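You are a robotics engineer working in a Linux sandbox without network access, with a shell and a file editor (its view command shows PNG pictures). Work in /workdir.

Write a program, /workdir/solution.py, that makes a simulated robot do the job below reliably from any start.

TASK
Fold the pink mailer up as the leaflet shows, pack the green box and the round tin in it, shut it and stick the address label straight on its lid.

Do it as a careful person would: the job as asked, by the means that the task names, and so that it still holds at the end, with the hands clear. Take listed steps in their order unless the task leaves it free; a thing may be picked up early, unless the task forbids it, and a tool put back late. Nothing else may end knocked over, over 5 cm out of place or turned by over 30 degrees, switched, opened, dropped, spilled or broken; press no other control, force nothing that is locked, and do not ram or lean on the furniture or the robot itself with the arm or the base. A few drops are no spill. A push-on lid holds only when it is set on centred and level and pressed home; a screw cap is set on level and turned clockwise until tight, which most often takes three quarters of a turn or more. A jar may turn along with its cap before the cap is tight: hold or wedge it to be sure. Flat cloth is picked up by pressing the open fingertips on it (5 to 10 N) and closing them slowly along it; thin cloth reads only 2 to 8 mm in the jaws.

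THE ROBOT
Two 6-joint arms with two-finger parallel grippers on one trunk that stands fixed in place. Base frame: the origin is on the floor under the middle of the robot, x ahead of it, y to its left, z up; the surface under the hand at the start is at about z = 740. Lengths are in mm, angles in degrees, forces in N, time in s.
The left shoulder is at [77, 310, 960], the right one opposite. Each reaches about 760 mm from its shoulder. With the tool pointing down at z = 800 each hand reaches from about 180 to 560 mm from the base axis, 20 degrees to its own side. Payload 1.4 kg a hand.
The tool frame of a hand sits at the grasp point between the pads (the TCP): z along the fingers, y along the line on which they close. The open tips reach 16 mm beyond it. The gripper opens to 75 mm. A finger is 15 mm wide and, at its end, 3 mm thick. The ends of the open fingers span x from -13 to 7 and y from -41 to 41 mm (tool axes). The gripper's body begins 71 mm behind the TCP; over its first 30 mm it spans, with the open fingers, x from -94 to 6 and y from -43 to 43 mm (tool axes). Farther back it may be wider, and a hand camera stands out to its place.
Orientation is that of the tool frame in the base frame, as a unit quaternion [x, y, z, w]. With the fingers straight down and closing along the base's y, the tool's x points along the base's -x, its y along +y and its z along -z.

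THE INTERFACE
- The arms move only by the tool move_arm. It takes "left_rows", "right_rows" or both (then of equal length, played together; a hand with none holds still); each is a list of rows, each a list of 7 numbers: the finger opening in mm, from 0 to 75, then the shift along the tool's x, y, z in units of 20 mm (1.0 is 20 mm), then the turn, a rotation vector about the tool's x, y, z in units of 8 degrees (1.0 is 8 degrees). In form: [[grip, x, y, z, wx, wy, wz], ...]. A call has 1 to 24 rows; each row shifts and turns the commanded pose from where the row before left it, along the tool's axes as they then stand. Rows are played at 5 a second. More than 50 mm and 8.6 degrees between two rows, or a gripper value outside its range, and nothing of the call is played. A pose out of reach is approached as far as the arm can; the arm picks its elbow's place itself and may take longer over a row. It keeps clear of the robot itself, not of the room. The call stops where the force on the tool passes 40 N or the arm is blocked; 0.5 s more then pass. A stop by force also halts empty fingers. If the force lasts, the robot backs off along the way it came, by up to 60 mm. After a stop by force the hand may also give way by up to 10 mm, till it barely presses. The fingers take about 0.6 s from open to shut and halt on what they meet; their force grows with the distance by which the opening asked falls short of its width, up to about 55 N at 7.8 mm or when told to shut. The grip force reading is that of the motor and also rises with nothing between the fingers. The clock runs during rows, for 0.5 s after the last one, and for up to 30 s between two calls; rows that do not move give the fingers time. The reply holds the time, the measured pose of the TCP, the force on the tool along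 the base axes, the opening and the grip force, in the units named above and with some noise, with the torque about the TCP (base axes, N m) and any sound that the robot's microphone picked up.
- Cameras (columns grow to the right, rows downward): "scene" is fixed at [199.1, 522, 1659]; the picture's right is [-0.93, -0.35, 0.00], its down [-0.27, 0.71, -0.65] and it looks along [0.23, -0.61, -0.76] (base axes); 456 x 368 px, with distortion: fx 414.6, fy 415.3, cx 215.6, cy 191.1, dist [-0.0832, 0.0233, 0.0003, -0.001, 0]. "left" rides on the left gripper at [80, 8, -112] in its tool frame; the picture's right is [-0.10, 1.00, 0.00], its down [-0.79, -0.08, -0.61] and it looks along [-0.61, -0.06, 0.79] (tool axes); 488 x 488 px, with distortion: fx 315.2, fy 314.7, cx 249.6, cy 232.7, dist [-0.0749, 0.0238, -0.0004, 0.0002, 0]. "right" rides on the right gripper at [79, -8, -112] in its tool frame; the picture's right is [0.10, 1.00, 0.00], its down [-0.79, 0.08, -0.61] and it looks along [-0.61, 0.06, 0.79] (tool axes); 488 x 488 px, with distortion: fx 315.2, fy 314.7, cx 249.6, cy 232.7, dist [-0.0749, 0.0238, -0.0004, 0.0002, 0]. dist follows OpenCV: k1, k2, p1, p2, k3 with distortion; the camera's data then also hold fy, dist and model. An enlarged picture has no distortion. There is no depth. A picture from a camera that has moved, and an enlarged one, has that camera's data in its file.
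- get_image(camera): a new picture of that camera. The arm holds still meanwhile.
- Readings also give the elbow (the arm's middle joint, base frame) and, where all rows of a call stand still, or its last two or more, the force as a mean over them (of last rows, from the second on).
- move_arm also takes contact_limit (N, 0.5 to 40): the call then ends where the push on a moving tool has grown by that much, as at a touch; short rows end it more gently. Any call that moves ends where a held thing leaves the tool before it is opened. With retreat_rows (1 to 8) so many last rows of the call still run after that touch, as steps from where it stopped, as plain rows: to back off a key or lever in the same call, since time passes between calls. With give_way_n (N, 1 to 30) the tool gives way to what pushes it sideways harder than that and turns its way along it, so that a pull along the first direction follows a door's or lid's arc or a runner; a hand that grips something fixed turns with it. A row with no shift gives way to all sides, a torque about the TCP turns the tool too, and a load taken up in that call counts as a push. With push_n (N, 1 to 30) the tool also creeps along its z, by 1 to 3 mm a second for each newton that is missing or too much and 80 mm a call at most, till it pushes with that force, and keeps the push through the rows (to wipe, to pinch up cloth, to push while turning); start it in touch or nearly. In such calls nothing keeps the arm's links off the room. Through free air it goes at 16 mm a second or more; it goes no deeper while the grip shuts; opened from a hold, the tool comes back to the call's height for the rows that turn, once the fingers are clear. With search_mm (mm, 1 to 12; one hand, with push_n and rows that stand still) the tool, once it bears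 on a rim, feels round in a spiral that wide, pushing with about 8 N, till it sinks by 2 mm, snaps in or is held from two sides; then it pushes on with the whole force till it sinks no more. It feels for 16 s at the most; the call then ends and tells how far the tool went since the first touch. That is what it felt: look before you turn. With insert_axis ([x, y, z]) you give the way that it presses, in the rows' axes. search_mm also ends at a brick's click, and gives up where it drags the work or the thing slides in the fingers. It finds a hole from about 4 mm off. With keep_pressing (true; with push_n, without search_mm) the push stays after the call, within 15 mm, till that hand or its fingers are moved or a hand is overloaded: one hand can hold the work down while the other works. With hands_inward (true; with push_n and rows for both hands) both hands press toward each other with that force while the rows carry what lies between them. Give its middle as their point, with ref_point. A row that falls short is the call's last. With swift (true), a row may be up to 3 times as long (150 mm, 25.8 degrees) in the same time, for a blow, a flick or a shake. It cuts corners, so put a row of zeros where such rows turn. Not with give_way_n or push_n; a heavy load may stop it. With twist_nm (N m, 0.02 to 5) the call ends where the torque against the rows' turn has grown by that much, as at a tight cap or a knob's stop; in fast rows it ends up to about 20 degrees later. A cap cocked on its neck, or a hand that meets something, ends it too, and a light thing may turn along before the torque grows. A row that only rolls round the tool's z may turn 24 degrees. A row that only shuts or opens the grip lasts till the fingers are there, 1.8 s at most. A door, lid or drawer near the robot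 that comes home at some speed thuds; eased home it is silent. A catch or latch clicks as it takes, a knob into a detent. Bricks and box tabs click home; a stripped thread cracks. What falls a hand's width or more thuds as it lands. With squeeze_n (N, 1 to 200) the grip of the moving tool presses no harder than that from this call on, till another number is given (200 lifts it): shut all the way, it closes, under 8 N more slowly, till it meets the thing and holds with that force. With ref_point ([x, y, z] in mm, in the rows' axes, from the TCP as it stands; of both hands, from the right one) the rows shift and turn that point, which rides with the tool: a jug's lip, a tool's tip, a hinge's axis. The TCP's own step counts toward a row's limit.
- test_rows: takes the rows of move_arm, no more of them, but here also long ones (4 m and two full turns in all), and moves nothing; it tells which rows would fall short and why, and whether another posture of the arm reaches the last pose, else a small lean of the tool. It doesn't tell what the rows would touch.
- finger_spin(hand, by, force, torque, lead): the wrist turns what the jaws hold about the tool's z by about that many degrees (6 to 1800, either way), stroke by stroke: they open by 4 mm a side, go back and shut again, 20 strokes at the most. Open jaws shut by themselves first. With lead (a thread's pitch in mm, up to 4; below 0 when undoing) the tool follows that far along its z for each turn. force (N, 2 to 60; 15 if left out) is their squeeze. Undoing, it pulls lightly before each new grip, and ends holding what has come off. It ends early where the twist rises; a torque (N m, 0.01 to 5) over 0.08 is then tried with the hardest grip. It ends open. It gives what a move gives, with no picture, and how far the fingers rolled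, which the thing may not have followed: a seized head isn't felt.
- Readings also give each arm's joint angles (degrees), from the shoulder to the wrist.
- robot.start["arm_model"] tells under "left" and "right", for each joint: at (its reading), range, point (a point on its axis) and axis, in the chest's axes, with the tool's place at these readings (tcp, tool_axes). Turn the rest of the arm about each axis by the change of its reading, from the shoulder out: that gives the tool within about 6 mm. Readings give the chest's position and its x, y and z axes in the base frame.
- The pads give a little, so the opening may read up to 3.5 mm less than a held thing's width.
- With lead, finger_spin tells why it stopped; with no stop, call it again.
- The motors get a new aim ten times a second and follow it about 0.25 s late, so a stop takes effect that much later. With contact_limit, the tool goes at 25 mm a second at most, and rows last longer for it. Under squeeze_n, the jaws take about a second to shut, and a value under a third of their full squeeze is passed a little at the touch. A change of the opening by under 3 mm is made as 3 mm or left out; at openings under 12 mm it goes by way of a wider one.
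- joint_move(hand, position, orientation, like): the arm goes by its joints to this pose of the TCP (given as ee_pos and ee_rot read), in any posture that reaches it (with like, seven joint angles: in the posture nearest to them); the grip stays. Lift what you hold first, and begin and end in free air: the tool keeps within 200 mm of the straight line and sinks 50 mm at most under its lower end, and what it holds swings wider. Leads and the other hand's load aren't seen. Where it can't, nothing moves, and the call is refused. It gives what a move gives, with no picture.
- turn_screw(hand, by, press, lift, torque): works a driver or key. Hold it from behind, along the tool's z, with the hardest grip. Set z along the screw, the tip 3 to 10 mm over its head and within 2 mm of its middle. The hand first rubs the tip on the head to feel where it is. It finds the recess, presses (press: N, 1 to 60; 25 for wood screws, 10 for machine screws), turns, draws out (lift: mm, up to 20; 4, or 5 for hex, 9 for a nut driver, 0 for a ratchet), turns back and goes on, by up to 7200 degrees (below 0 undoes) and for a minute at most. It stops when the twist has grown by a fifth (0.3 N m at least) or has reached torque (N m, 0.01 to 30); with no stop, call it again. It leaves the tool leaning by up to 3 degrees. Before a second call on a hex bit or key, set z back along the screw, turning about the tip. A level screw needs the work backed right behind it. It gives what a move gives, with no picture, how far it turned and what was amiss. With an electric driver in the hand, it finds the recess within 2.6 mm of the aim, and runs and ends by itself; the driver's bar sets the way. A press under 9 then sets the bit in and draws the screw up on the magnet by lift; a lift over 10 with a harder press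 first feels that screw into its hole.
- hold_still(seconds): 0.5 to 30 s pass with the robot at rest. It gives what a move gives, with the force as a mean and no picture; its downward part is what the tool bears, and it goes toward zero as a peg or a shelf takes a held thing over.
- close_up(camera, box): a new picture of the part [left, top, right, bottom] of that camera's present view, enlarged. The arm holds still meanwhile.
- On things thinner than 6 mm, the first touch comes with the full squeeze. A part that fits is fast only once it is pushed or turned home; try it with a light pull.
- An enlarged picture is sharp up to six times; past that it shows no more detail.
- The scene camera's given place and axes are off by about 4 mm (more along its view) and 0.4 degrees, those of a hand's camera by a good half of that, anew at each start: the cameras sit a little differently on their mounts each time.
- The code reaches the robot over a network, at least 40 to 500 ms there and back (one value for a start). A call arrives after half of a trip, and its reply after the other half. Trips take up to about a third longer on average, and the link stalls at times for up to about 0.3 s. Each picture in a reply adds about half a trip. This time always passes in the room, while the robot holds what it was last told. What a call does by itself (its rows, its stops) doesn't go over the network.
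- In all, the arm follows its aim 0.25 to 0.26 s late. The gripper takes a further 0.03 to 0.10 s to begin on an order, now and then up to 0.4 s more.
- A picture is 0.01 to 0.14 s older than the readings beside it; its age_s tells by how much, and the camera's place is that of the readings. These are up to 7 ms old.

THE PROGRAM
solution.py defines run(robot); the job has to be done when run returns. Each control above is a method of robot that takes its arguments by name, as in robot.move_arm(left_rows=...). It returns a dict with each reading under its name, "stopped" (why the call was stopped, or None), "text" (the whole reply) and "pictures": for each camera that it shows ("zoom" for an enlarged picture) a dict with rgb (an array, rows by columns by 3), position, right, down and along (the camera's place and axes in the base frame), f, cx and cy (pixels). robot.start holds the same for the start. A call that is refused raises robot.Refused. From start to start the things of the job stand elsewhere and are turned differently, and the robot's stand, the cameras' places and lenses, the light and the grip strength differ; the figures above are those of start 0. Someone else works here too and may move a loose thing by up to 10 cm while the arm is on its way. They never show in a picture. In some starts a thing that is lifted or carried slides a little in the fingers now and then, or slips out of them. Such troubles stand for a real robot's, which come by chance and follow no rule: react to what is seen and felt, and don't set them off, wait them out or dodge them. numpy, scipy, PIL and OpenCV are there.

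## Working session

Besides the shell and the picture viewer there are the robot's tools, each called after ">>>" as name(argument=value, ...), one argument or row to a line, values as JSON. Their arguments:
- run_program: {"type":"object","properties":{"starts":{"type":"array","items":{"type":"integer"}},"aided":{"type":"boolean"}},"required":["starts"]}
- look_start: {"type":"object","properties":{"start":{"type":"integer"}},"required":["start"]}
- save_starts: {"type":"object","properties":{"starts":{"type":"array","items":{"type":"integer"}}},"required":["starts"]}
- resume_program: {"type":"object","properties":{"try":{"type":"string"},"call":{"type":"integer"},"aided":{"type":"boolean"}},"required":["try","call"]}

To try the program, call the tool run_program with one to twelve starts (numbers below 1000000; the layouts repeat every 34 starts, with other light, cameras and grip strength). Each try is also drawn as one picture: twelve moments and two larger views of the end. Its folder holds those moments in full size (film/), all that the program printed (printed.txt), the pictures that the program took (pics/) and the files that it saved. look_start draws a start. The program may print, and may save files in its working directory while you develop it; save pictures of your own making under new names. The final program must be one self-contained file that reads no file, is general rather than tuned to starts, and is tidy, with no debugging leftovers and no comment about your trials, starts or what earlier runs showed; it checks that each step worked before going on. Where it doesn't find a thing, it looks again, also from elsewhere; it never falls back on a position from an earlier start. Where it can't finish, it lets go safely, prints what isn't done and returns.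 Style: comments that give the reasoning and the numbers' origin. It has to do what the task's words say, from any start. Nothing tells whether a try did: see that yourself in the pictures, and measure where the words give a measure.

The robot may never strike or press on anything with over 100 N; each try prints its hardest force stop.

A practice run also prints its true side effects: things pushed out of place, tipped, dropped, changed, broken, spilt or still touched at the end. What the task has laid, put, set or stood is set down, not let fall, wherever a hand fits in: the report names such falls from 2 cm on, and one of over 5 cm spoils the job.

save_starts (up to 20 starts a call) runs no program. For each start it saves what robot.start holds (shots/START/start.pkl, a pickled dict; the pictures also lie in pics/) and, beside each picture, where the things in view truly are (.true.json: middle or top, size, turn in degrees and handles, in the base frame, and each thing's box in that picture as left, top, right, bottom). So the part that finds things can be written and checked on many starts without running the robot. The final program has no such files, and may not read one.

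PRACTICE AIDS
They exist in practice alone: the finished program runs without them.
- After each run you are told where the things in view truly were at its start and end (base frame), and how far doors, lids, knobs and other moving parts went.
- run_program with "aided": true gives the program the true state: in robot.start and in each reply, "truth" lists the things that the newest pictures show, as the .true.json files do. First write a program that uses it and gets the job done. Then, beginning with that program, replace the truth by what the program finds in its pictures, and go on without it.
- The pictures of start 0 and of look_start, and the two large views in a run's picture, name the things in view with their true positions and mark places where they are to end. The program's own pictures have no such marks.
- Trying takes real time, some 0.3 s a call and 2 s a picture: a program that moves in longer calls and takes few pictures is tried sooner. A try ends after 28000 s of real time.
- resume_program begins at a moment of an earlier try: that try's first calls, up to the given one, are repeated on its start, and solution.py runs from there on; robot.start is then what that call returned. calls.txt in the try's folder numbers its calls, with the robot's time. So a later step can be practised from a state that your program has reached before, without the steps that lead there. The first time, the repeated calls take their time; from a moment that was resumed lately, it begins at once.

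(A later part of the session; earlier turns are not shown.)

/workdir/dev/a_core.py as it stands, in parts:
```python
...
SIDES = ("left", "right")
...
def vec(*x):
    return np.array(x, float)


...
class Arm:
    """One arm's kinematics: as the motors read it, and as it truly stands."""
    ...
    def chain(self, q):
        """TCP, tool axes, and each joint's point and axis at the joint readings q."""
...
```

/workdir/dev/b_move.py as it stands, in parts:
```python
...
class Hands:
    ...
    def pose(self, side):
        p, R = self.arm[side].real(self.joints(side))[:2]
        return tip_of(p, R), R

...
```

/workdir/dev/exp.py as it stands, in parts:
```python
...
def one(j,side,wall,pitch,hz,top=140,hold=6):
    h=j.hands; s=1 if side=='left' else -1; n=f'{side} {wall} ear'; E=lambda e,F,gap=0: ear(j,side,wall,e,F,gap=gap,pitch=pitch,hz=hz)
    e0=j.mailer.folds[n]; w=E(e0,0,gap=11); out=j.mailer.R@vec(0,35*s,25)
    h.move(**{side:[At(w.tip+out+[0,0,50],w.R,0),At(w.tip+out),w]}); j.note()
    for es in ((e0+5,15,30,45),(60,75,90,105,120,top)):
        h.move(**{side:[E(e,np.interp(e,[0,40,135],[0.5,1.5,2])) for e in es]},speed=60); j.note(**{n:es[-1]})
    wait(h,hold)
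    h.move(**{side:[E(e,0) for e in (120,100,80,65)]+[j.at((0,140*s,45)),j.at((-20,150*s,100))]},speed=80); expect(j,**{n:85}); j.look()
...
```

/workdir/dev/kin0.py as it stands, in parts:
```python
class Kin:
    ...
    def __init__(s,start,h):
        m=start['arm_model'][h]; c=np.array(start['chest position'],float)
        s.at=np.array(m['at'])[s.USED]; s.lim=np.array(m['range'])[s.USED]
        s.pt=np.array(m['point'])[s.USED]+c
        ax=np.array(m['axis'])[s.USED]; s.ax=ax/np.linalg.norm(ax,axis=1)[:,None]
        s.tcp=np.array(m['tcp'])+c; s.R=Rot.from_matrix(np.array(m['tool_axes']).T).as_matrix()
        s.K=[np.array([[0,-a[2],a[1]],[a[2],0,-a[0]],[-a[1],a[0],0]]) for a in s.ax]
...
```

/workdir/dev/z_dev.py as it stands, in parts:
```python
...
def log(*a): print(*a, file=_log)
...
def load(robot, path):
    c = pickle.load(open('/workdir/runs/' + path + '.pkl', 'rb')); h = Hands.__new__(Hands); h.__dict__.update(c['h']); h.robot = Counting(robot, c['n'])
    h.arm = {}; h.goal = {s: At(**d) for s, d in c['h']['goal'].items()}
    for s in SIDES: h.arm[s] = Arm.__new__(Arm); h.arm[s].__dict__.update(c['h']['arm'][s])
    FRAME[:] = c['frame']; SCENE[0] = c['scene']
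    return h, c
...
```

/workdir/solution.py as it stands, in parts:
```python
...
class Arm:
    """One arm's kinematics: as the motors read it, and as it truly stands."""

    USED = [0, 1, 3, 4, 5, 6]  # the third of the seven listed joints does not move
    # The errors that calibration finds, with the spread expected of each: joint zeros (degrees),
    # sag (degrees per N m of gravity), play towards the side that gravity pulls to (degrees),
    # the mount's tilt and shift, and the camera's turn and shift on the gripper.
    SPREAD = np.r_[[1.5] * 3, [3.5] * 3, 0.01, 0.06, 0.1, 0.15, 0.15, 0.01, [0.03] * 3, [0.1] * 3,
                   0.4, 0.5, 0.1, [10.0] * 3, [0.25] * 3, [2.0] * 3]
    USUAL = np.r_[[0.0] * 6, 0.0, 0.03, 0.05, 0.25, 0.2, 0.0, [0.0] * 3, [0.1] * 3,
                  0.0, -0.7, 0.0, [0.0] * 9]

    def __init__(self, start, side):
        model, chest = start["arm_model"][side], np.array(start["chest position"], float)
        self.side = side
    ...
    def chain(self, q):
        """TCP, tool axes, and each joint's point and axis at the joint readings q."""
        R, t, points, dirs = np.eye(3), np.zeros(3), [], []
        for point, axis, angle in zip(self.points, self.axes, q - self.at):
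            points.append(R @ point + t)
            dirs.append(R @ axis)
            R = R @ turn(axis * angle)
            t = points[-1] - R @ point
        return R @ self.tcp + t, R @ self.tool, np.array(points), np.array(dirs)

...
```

View /workdir/tmp/a.png

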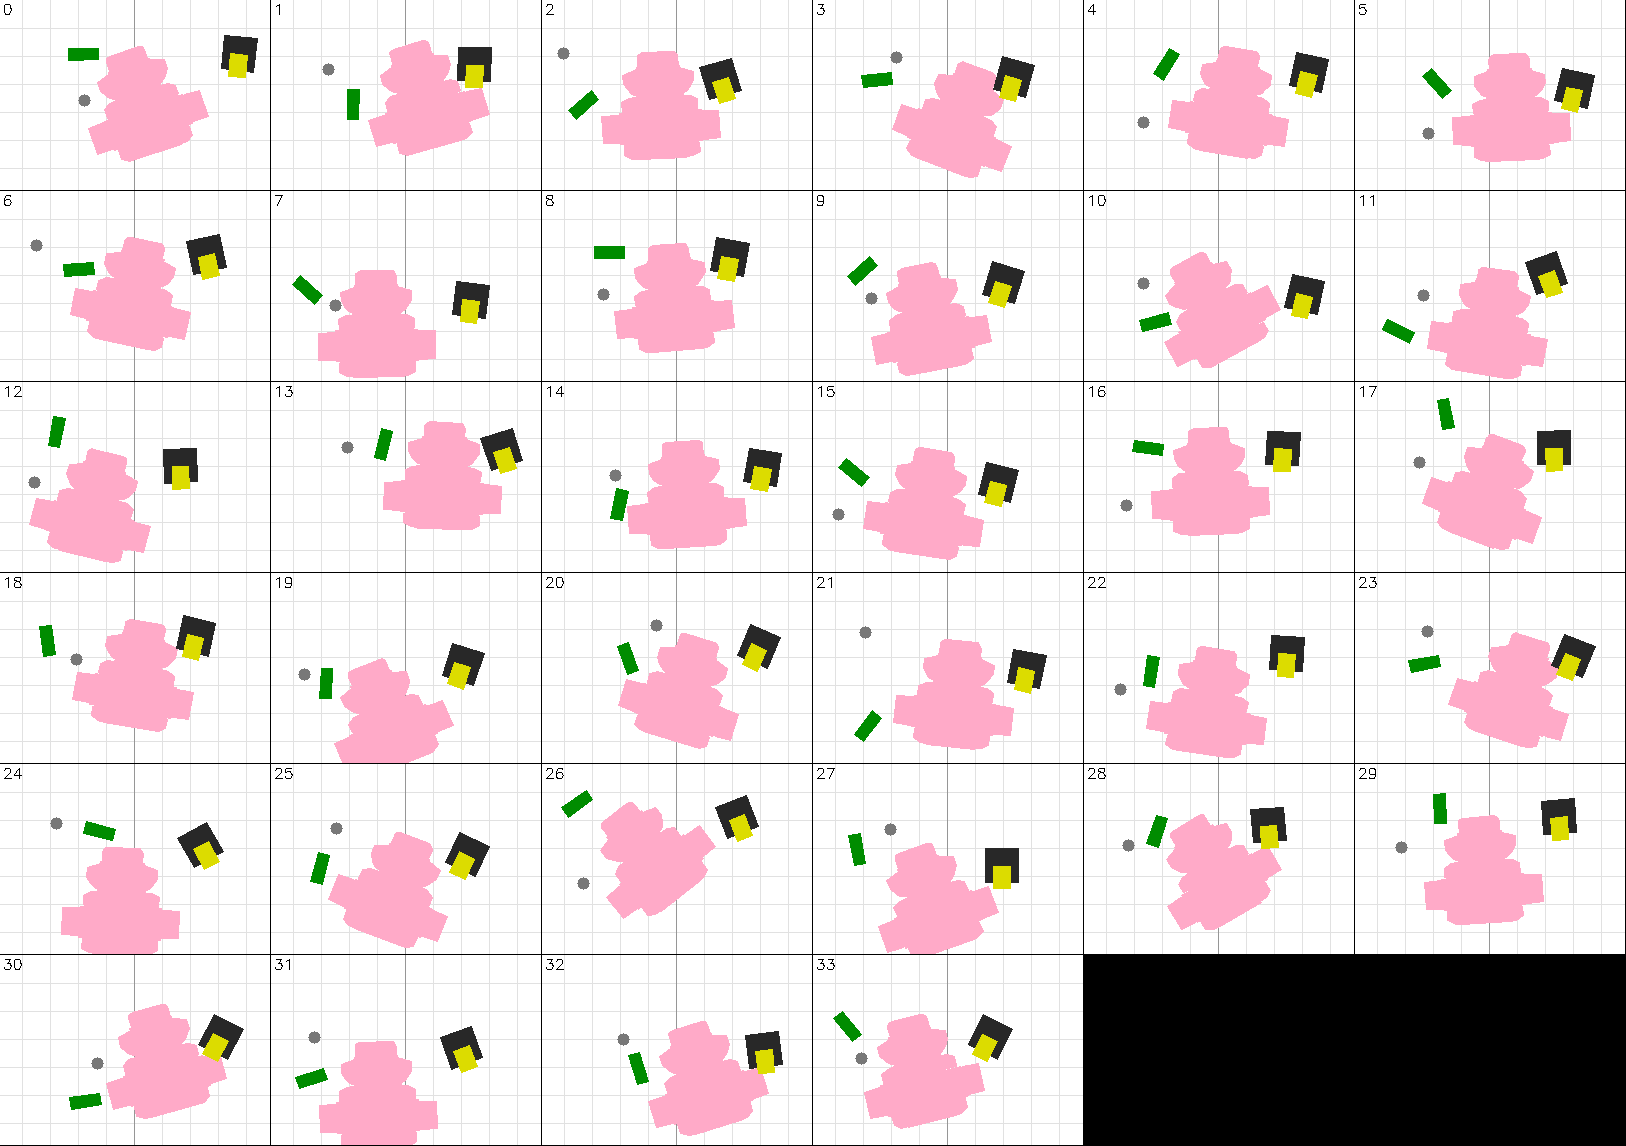

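View /workdir/tmp/b.png

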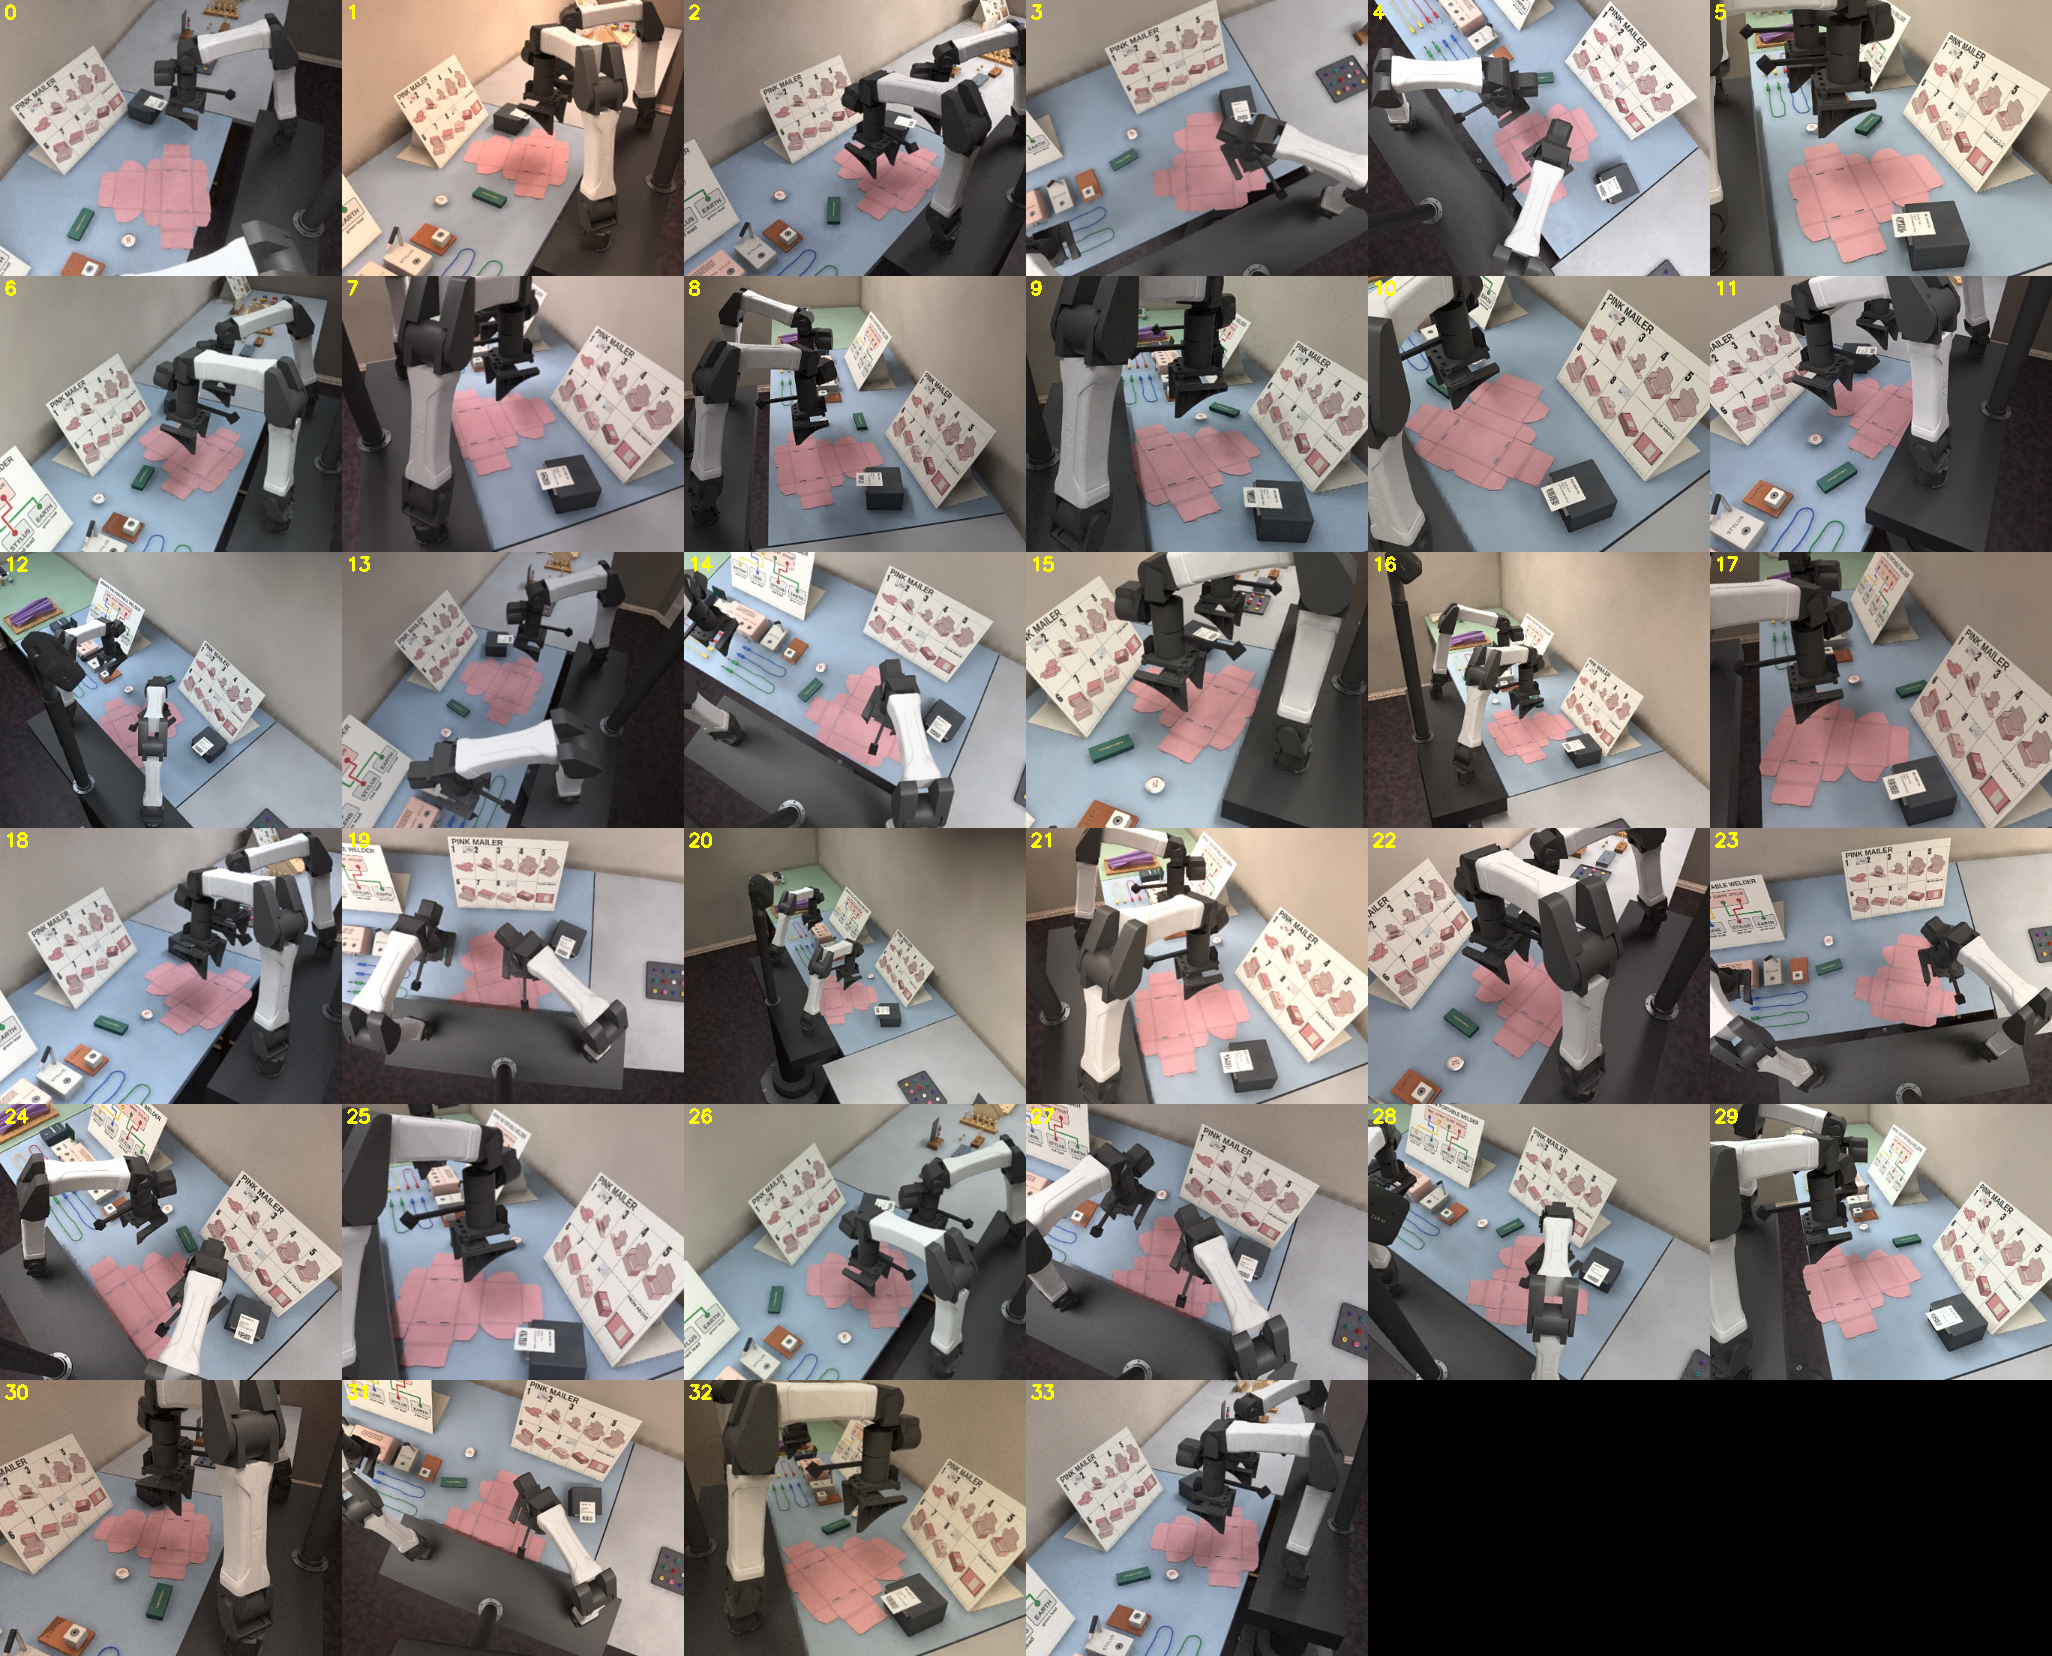

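```bash
cd /workdir && mkdir -p old && cp -r dev old/dev1 && cp tmp/lib.py old/ && python3 - <<'E'
import pickle,numpy as np
exec(open('dev/a_core.py').read()); np.set_printoptions(precision=2,suppress=True,linewidth=200)
for n in (5,12):
  st=pickle.load(open(f'shots/{n}/start.pkl','rb'))
  for s in SIDES:
    a=Arm(st,s); print(n,s,a.range.tolist(),st['chest position'],st['chest axes'])
    p,R,P,A=a.chain(vec(0,0,90,0,90,0)); print(p);print(R);print(np.c_[P,A])
print(st.keys()); print({k:(v if k!='rgb' else v.shape) for k,v in st['pictures']['left'].items()})
L=pickle.load(open('runs/005_start5/log.pkl','rb')); print(L[3].keys(), L[3]['read'].keys())
E
nproc; python3 -c "import numpy,scipy,cv2;print(numpy.__version__,scipy.__version__,cv2.__version__)"; cat runs/074_start5/pics/*zoom.json | head -40; ls runs/074_start5 runs/074_start5/pics; du -sh runs; df -h . | tail -1
```

```text
5 left [[-148.0, 173.0], [-88.0, 118.0], [2.0, 175.0], [-88.0, 88.0], [2.0, 178.0], [-118.0, 118.0]] [-0.0, 0.2, 960.0] [[1.0, 0.0, 0.0], [0.0, 1.0, 0.0], [0.0, 0.0, 1.0]]
[ 565.2   300.12 1239.97]
[[-0. -0.  1.]
 [ 0.  1.  0.]
 [-1.  0. -0.]]
[[  60.    300.2   919.1     0.      0.     -1.  ]
 [  80.03  300.22  960.     -0.      1.      0.  ]
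 [  80.    300.22 1223.97   -0.      1.     -0.  ]
 [ 324.97  300.17 1283.95   -0.      1.      0.  ]
 [ 398.97  300.23 1323.49    0.     -0.      1.  ]
 [ 434.21  300.18 1283.94   -1.     -0.      0.  ]]
5 right [[-148.0, 173.0], [-88.0, 118.0], [2.0, 175.0], [-88.0, 88.0], [2.0, 178.0], [-118.0, 118.0]] [-0.0, 0.2, 960.0] [[1.0, 0.0, 0.0], [0.0, 1.0, 0.0], [0.0, 0.0, 1.0]]
[ 565.4  -299.85 1239.98]
[[-0.  0.  1.]
 [-0.  1. -0.]
 [-1. -0. -0.]]
[[  60.   -299.8   919.1     0.      0.      1.  ]
 [  79.99 -299.78  960.      0.      1.      0.  ]
 [  80.03 -299.74 1223.98    0.      1.      0.  ]
 [ 325.04 -299.75 1284.02    0.      1.      0.  ]
 [ 399.03 -299.85 1323.46   -0.      0.     -1.  ]
 [ 434.34 -299.83 1284.02    1.     -0.     -0.  ]]
12 left [[-148.0, 173.0], [-88.0, 118.0], [2.0, 175.0], [-88.0, 88.0], [2.0, 178.0], [-118.0, 118.0]] [0.1, 0.0, 959.9] [[1.0, 0.0004, 0.0], [-0.0004, 1.0, 0.0], [0.0, 0.0, 1.0]]
[ 565.37  300.03 1239.89]
[[ 0.  0.  1.]
 [ 0.  1. -0.]
 [-1.  0.  0.]]
[[  60.1   300.    919.      0.      0.     -1.  ]
 [  80.14  299.93  959.9     0.      1.      0.  ]
 [  80.08  300.01 1223.89    0.      1.      0.  ]
 [ 325.1   299.97 1283.94    0.      1.      0.  ]
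 [ 399.08  299.96 1323.38   -0.      0.      1.  ]
 [ 434.42  300.01 1283.9    -1.      0.     -0.  ]]
12 right [[-148.0, 173.0], [-88.0, 118.0], [2.0, 175.0], [-88.0, 88.0], [2.0, 178.0], [-118.0, 118.0]] [0.1, 0.0, 959.9] [[1.0, 0.0004, 0.0], [-0.0004, 1.0, 0.0], [0.0, 0.0, 1.0]]
[ 565.42 -299.93 1239.94]
[[ 0. -0.  1.]
 [ 0.  1.  0.]
 [-1.  0.  0.]]
[[  60.1  -300.    919.      0.      0.      1.  ]
 [  80.12 -300.01  959.9    -0.      1.      0.  ]
 [  80.08 -300.02 1223.9    -0.      1.     -0.  ]
 [ 325.12 -299.96 1283.89   -0.      1.     -0.  ]
 [ 399.06 -299.97 1323.34    0.      0.     -1.  ]
 [ 434.42 -299.96 1283.87    1.      0.      0.  ]]
dict_keys(['stopped', 'text', 't', 'left_ee_pos', 'left_ee_rot', 'left_contact_force', 'left_wrist_torque', 'left_width', 'left_grip_force', 'left_joint angles', 'left_elbow', 'right_ee_pos', 'right_ee_rot', 'right_contact_force', 'right_wrist_torque', 'right_width', 'right_grip_force', 'right_joint angles', 'right_elbow', 'chest position', 'chest axes', 'pictures', 'arm_model'])
{'position': array([ 264. ,  387.7, 1068. ]), 'right': array([ 0.1 ,  0.99, -0.  ]), 'down': array([ 0.8 , -0.08,  0.6 ]), 'along': array([ 0.6 , -0.06, -0.8 ]), 'f': 315.2, 'cx': 249.6, 'cy': 232.7, 'fy': 314.7, 'dist': array([-0.07,  0.02, -0.  ,  0.  ,  0.  ]), 'model': 'radial', 'age_s': 0.09, 'rgb': (488, 488, 3)}
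dict_keys(['cam', 'box', 'read', 'pic', 'cmd']) dict_keys(['stopped', 'text', 't', 'left_ee_pos', 'left_ee_rot', 'left_contact_force', 'left_wrist_torque', 'left_width', 'left_grip_force', 'left_joint angles', 'left_elbow', 'right_ee_pos', 'right_ee_rot', 'right_contact_force', 'right_wrist_torque', 'right_width', 'right_grip_force', 'right_joint angles', 'right_elbow', "right joints allow a turn about the tool's z of", 'chest position', 'chest axes', 'truth'])
2
2.3.5 1.16.1 4.12.0
{"position": [214.7, -738.4, 1363.0], "right": [0.9528, -0.3037, 0.0], "down": [-0.1772, -0.5558, -0.8122], "along": [0.2467, 0.7738, -0.5834], "f": 2915.8, "cx": 491.8, "cy": 61.2, "age_s": 0.072}{"position": [214.7, -738.4, 1363.0], "right": [0.9528, -0.3037, 0.0], "down": [-0.1772, -0.5558, -0.8122], "along": [0.2467, 0.7738, -0.5834], "f": 2915.8, "cx": 491.8, "cy": 61.2, "age_s": 0.058}{"position": [214.7, -738.4, 1363.0], "right": [0.9528, -0.3037, 0.0], "down": [-0.1772, -0.5558, -0.8122], "along": [0.2467, 0.7738, -0.5834], "f": 2915.8, "cx": 491.8, "cy": 61.2, "age_s": 0.084}{"position": [214.7, -738.4, 1363.0], "right": [0.9528, -0.3037, 0.0], "down": [-0.1772, -0.5558, -0.8122], "along": [0.2467, 0.7738, -0.5834], "f": 2915.8, "cx": 491.8, "cy": 61.2, "age_s": 0.08}{"position": [214.7, -738.4, 1363.0], "right": [0.9528, -0.3037, 0.0], "down": [-0.1772, -0.5558, -0.8122], "along": [0.2467, 0.7738, -0.5834], "f": 2915.8, "cx": 491.8, "cy": 61.2, "age_s": 0.094}{"position": [214.7, -738.4, 1363.0], "right": [0.9528, -0.3037, 0.0], "down": [-0.1772, -0.5558, -0.8122], "along": [0.2467, 0.7738, -0.5834], "f": 2915.8, "cx": 491.8, "cy": 61.2, "age_s": 0.091}runs/074_start5:
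calls.txt
film
film.png
log.txt
pics
printed.txt
s0.pkl
s1.pkl
solution.py
v361.png
v363.png
v365.png
v367.png
v368.png
v370.png
v372.png

runs/074_start5/pics:
417_right.json
417_right.png
420_zoom.json
420_zoom.png
422_zoom.json
422_zoom.png
424_zoom.json
424_zoom.png
426_zoom.json
426_zoom.png
427_right.json
427_right.png
429_zoom.json
429_zoom.png
431_zoom.json
431_zoom.png
768M	runs
/dev/vda        252G  2.4G   79G   3% /
```

```bash
cd /workdir && mkdir -p src && cat > src/a_core.py <<'E'
import cv2
import numpy as np
from scipy.ndimage import distance_transform_edt, map_coordinates
from scipy.optimize import least_squares
from scipy.spatial import cKDTree
from scipy.spatial.transform import Rotation

SIDES = ("left", "right")
SIGN = {"left": 1, "right": -1}
OTHER = {"left": "right", "right": "left"}
UP = np.array([0.0, 0.0, 1.0])
TABLE = 740.0
TIP = 16.0  # the fingertips reach this far beyond the TCP


class Failed(Exception):
    """A step that cannot be finished; the text says why."""


# ---------------------------------------------------------------------------- geometry
# All of it works on single values and on stacks of them. Angles are in degrees.

def vec(*x):
    return np.array(x, float)


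def norm(v):
    return np.linalg.norm(v, axis=-1)


def unit(v):
    return v / np.maximum(norm(v), 1e-9)[..., None]


def cross(a, b):
    a, b = np.asarray(a, float), np.asarray(b, float)
    return a[..., [1, 2, 0]] * b[..., [2, 0, 1]] - a[..., [2, 0, 1]] * b[..., [1, 2, 0]]


def apply(R, v):
    return (R @ np.asarray(v, float)[..., None])[..., 0]


def inverse(R):
    return np.swapaxes(R, -1, -2)


def sind(a):
    return np.sin(np.radians(a))


def cosd(a):
    return np.cos(np.radians(a))


def atand(y, x):
    return np.degrees(np.arctan2(y, x))


def wrap(a, period=360):
    return (a + period / 2) % period - period / 2


def turn(rotvec):
    """Rotation matrix of a rotation vector."""
    w = np.radians(np.asarray(rotvec, float))
    a = norm(w)[..., None, None] / np.pi
    K = cross(np.eye(3), w[..., None, :])
    return np.eye(3) + np.sinc(a) * K + 0.5 * np.sinc(a / 2) ** 2 * (K @ K)


def turn_of(R):
    return Rotation.from_matrix(R).as_rotvec(degrees=True)


def rx(a):
    return turn(np.multiply.outer(a, [1, 0, 0]))


def ry(a):
    return turn(np.multiply.outer(a, [0, 1, 0]))


def rz(a):
    return turn(np.multiply.outer(a, UP))


def held(az, pitch=0.0, lean=0.0):
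    """A hand's orientation: fingers down with the camera's side facing the bearing az, then its top
    tipped by pitch towards that side, and the whole leant by lean towards az + 90."""
    return rz(az) @ rx(-lean) @ ry(pitch) @ np.diag([1.0, -1.0, -1.0])


def grid(*axes):
    return np.stack(np.meshgrid(*axes, indexing="ij"), -1).reshape(-1, len(axes)).astype(float)


# ---------------------------------------------------------------------------- the arms

class Arm:
    """One arm's kinematics: as the motors read it, and as it truly stands."""

    USED = [0, 1, 3, 4, 5, 6]  # the third of the seven listed joints does not move
    # The errors that calibration finds, with the spread expected of each: joint zeros (degrees),
    # sag (degrees per N m of gravity), play towards the side that gravity pulls to (degrees),
    # the mount's tilt and shift, and the camera's turn and shift on the gripper.
    SPREAD = np.r_[[1.5] * 3, [3.5] * 3, 0.01, 0.06, 0.1, 0.15, 0.15, 0.01, [0.03] * 3, [0.1] * 3,
                   0.4, 0.5, 0.1, [10.0] * 3, [0.25] * 3, [2.0] * 3]
    USUAL = np.r_[[0.0] * 6, 0.0, 0.03, 0.05, 0.25, 0.2, 0.0, [0.0] * 3, [0.1] * 3,
                  0.0, -0.7, 0.0, [0.0] * 9]
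    STIFFNESS = vec(80, 80, 80, 10, 10, 10)  # N m per radian, from the joints' lag under a push

    def __init__(self, start, side):
        model, chest = start["arm_model"][side], np.array(start["chest position"], float)
        self.at = np.array(model["at"])[self.USED]
        self.range = np.array(model["range"])[self.USED]
        self.points = np.array(model["point"])[self.USED] + chest
        self.axes = unit(np.array(model["axis"])[self.USED])
        self.tcp = np.array(model["tcp"]) + chest
        self.tool = Rotation.from_matrix(np.array(model["tool_axes"]).T).as_matrix()
        self.errors = self.USUAL.copy()
        # With the upper arm upright and the rest pointing ahead, the links' sizes can be read off.
        p, R, P, A = self.chain(vec(0, 0, 90, 0, 90, 0))
        wrist = vec(P[4, 0], P[4, 1], P[5, 2])
        self.wrist = R.T @ (wrist - p)
        self.shoulder = P[1, 0] - P[0, 0], P[1, 2]
        self.links = norm(P[2] - P[1]), norm(P[3] - P[2]), wrist[0] - P[3, 0]
        self.bend = atand(P[3, 2] - P[2, 2], P[3, 0] - P[2, 0])
        self.sense = np.sign([A[0, 2], A[4, 2], A[5, 0]])

    def chain(self, q):
        """TCP, tool axes, and each joint's point and axis at the joint readings q."""
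        steps = turn(self.axes * (q - self.at)[..., None])
        R, t, points, axes = np.eye(3), np.zeros(q.shape[:-1] + (3,)), [], []
        for k, (point, axis) in enumerate(zip(self.points, self.axes)):
            points.append(R @ point + t)
            R = R @ steps[..., k, :, :]
            axes.append(R @ axis)
            t = points[-1] - R @ point
        return R @ self.tcp + t, R @ self.tool, np.stack(points, -2), np.stack(axes, -2)

    def real(self, q, errors=None):
        """Like chain, with the calibrated errors. The links' masses are rough; calibration scales them."""
        e = self.errors if errors is None else errors
        p, R, P, A = self.chain(q)
        middles = np.concatenate([(P[..., :4, :] + P[..., 1:5, :]) / 2, P[..., 5:, :],
                                  (p + R @ vec(-38, 0, -100))[..., None, :]], -2)
        borne = np.triu(np.ones((6, 6))) * 9.81e-3 * vec(0, 1.3, 1.0, 0.45, 0.4, 0.7)
        load = (A * cross(borne @ middles - P * borne.sum(1)[:, None], -UP)).sum(-1)
        p, R, P, A = self.chain(q + e[:6] + e[6:12] * load + e[12:18] * np.tanh(load / 0.05))
        Q = turn(e[18:21])
        t = self.points[0] + e[21:24] - Q @ self.points[0]
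        return p @ Q.T + t, Q @ R, P @ Q.T + t, A @ Q.T

    def ideal(self, p, R):
        """Joint angles of the faultless arm, elbow up. A pose too far off gets an elbow angle below 0."""
        upper, fore, hand = self.links
        wrist = p + R @ self.wrist - self.points[0] * [1, 1, 0]
        bearing = atand(wrist[..., 1], wrist[..., 0])
        L = rz(-bearing) @ R
        pitch, yaw = atand(L[..., 0, 2], L[..., 2, 2]) % 360, np.degrees(np.arcsin(L[..., 1, 2].clip(-1, 1)))
        x = apply(rz(-yaw) @ ry(90 - pitch), L[..., 0])
        out = norm(wrist[..., :2]) - hand * sind(pitch) - self.shoulder[0]
        up = wrist[..., 2] - hand * cosd(pitch) - self.shoulder[1]
        cosine = (out ** 2 + up ** 2 - upper ** 2 - fore ** 2) / (2 * upper * fore)
        elbow = np.degrees(np.arccos(cosine.clip(-1, 1)))
        lift = atand(out, up) - atand(fore * sind(elbow), upper + fore * cosd(elbow))
        elbow = elbow + self.bend
        return np.stack([self.sense[0] * bearing, lift, np.where(cosine < 1, elbow, -100 * cosine),
                         wrap(pitch - lift - elbow), 90 + self.sense[1] * yaw,
                         self.sense[2] * atand(x[..., 1], -x[..., 2])], -1)

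    def solve(self, tip, R, rounds=4):
        """Joint readings at which the fingertips truly have this pose."""
        q = wanted = self.ideal(tip - TIP * R[..., 2], R)
        for _ in range(rounds):
            q = q + wrap(wanted - self.ideal(*self.real(q)[:2])).clip(-12, 12)
        return np.where(wanted[..., 2:3] < 0, wanted, q)

    def margin(self, q):
        """Degrees left to the nearest joint stop; a nearly straight elbow counts as one."""
        stops = np.minimum(q - self.range[:, 0], self.range[:, 1] - q).min(-1)
        return np.minimum(stops, (q[..., 2] - self.bend - 12) / 2)
E
cat > tmp/e.py <<'E'
import pickle,time
exec(open('src/a_core.py').read()); np.set_printoptions(precision=2,suppress=True,linewidth=200)
O={}; exec(open('dev/a_core.py').read(),O)
st=pickle.load(open('shots/5/start.pkl','rb')); c=pickle.load(open('dev/cal5.pkl','rb'))
rng=np.random.default_rng(0)
for s in SIDES:
    a=Arm(st,s); b=O['Arm'](st,s); a.errors=b.errors=c[s]
    q=rng.uniform([-80,-10,30,-85,8,-115],[80,80,170,85,172,115],(20000,6))
    p,R,P,A=a.real(q); print(np.abs(p[3]-b.real(q[3])[0]).max(), a.wrist,a.links,a.bend)
    ok=(R[:,2,2]<0)&(p[:,2]>740)&(norm((p+R@a.wrist-a.points[0])[:,:2])>100)&((p+R@a.wrist)[:,0]>100)
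    for r in (0,1,2,3,4,6):
        t=time.time(); q2=a.solve(p+TIP*R[...,2],R,r); t=time.time()-t
        e=norm(a.real(q2)[0]-p)[ok]; print(r,'%.2fs'%t,np.percentile(e,[50,90,99]),np.percentile(np.abs(q2-q).max(1)[ok],[50,90,99]))
t=time.time(); [a.solve(p[0],R[0]) for _ in range(100)]; print((time.time()-t)*10,'ms')
print(np.abs(held(30,20,10)-O['rz'](30)@O['rx'](-10)@O['ry'](20)@O['DOWN']@O['rz'](180)).max(), c['left'], c['right'])
E
python3 tmp/e.py
```

```text
3.410605131648481e-13 [ -43.96    0.11 -166.23] (np.float64(263.9715325560692), np.float64(252.20600706565259), np.float64(74.00382661211609)) 13.757734748841914
0 0.02s [ 20.94  31.39 658.3 ] [  6.85  14.81 142.48]
1 0.19s [  1.87  17.09 658.3 ] [  0.67   4.96 142.48]
2 0.36s [  0.14   2.18 658.3 ] [  0.05   1.31 142.48]
3 0.54s [  0.01   0.68 658.3 ] [  0.     0.51 142.48]
4 0.70s [  0.     0.25 658.3 ] [  0.     0.16 142.48]
6 1.05s [  0.     0.03 658.3 ] [  0.     0.02 142.48]
2.2737367544323206e-13 [ -44.03   -0.01 -166.37] (np.float64(263.97670351756426), np.float64(252.25919210209173), np.float64(73.99365328218391)) 13.768910137810428
0 0.02s [ 15.97  23.54 537.84] [  5.52   9.63 136.03]
1 0.18s [  0.85   6.95 537.84] [  0.44   3.97 136.03]
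2 0.35s [  0.06   1.14 537.84] [  0.02   0.79 136.03]
3 0.53s [  0.     0.27 537.84] [  0.     0.18 136.03]
4 0.60s [  0.     0.06 537.84] [  0.     0.04 136.03]
6 0.96s [  0.     0.   544.01] [  0.     0.   136.03]
1.8240904808044434 ms
1.1102230246251565e-16 [-0.23  0.19  0.18  4.36 -0.49 -3.02  0.    0.03  0.1   0.34  0.24 -0.   -0.    0.    0.    0.08  0.11  0.05  0.23 -1.06  0.   21.51 -0.92 -4.44 -0.23  0.1   0.05  2.02 -1.4   0.05] [-0.99  0.16  0.75  1.27 -4.81  1.95  0.    0.03 -0.02  0.21  0.25 -0.   -0.    0.    0.    0.13  0.1   0.09 -0.29 -0.52 -0.   10.71 -8.84 -0.05 -0.02 -0.05  0.06 -0.68 -2.22 -2.4 ]
```

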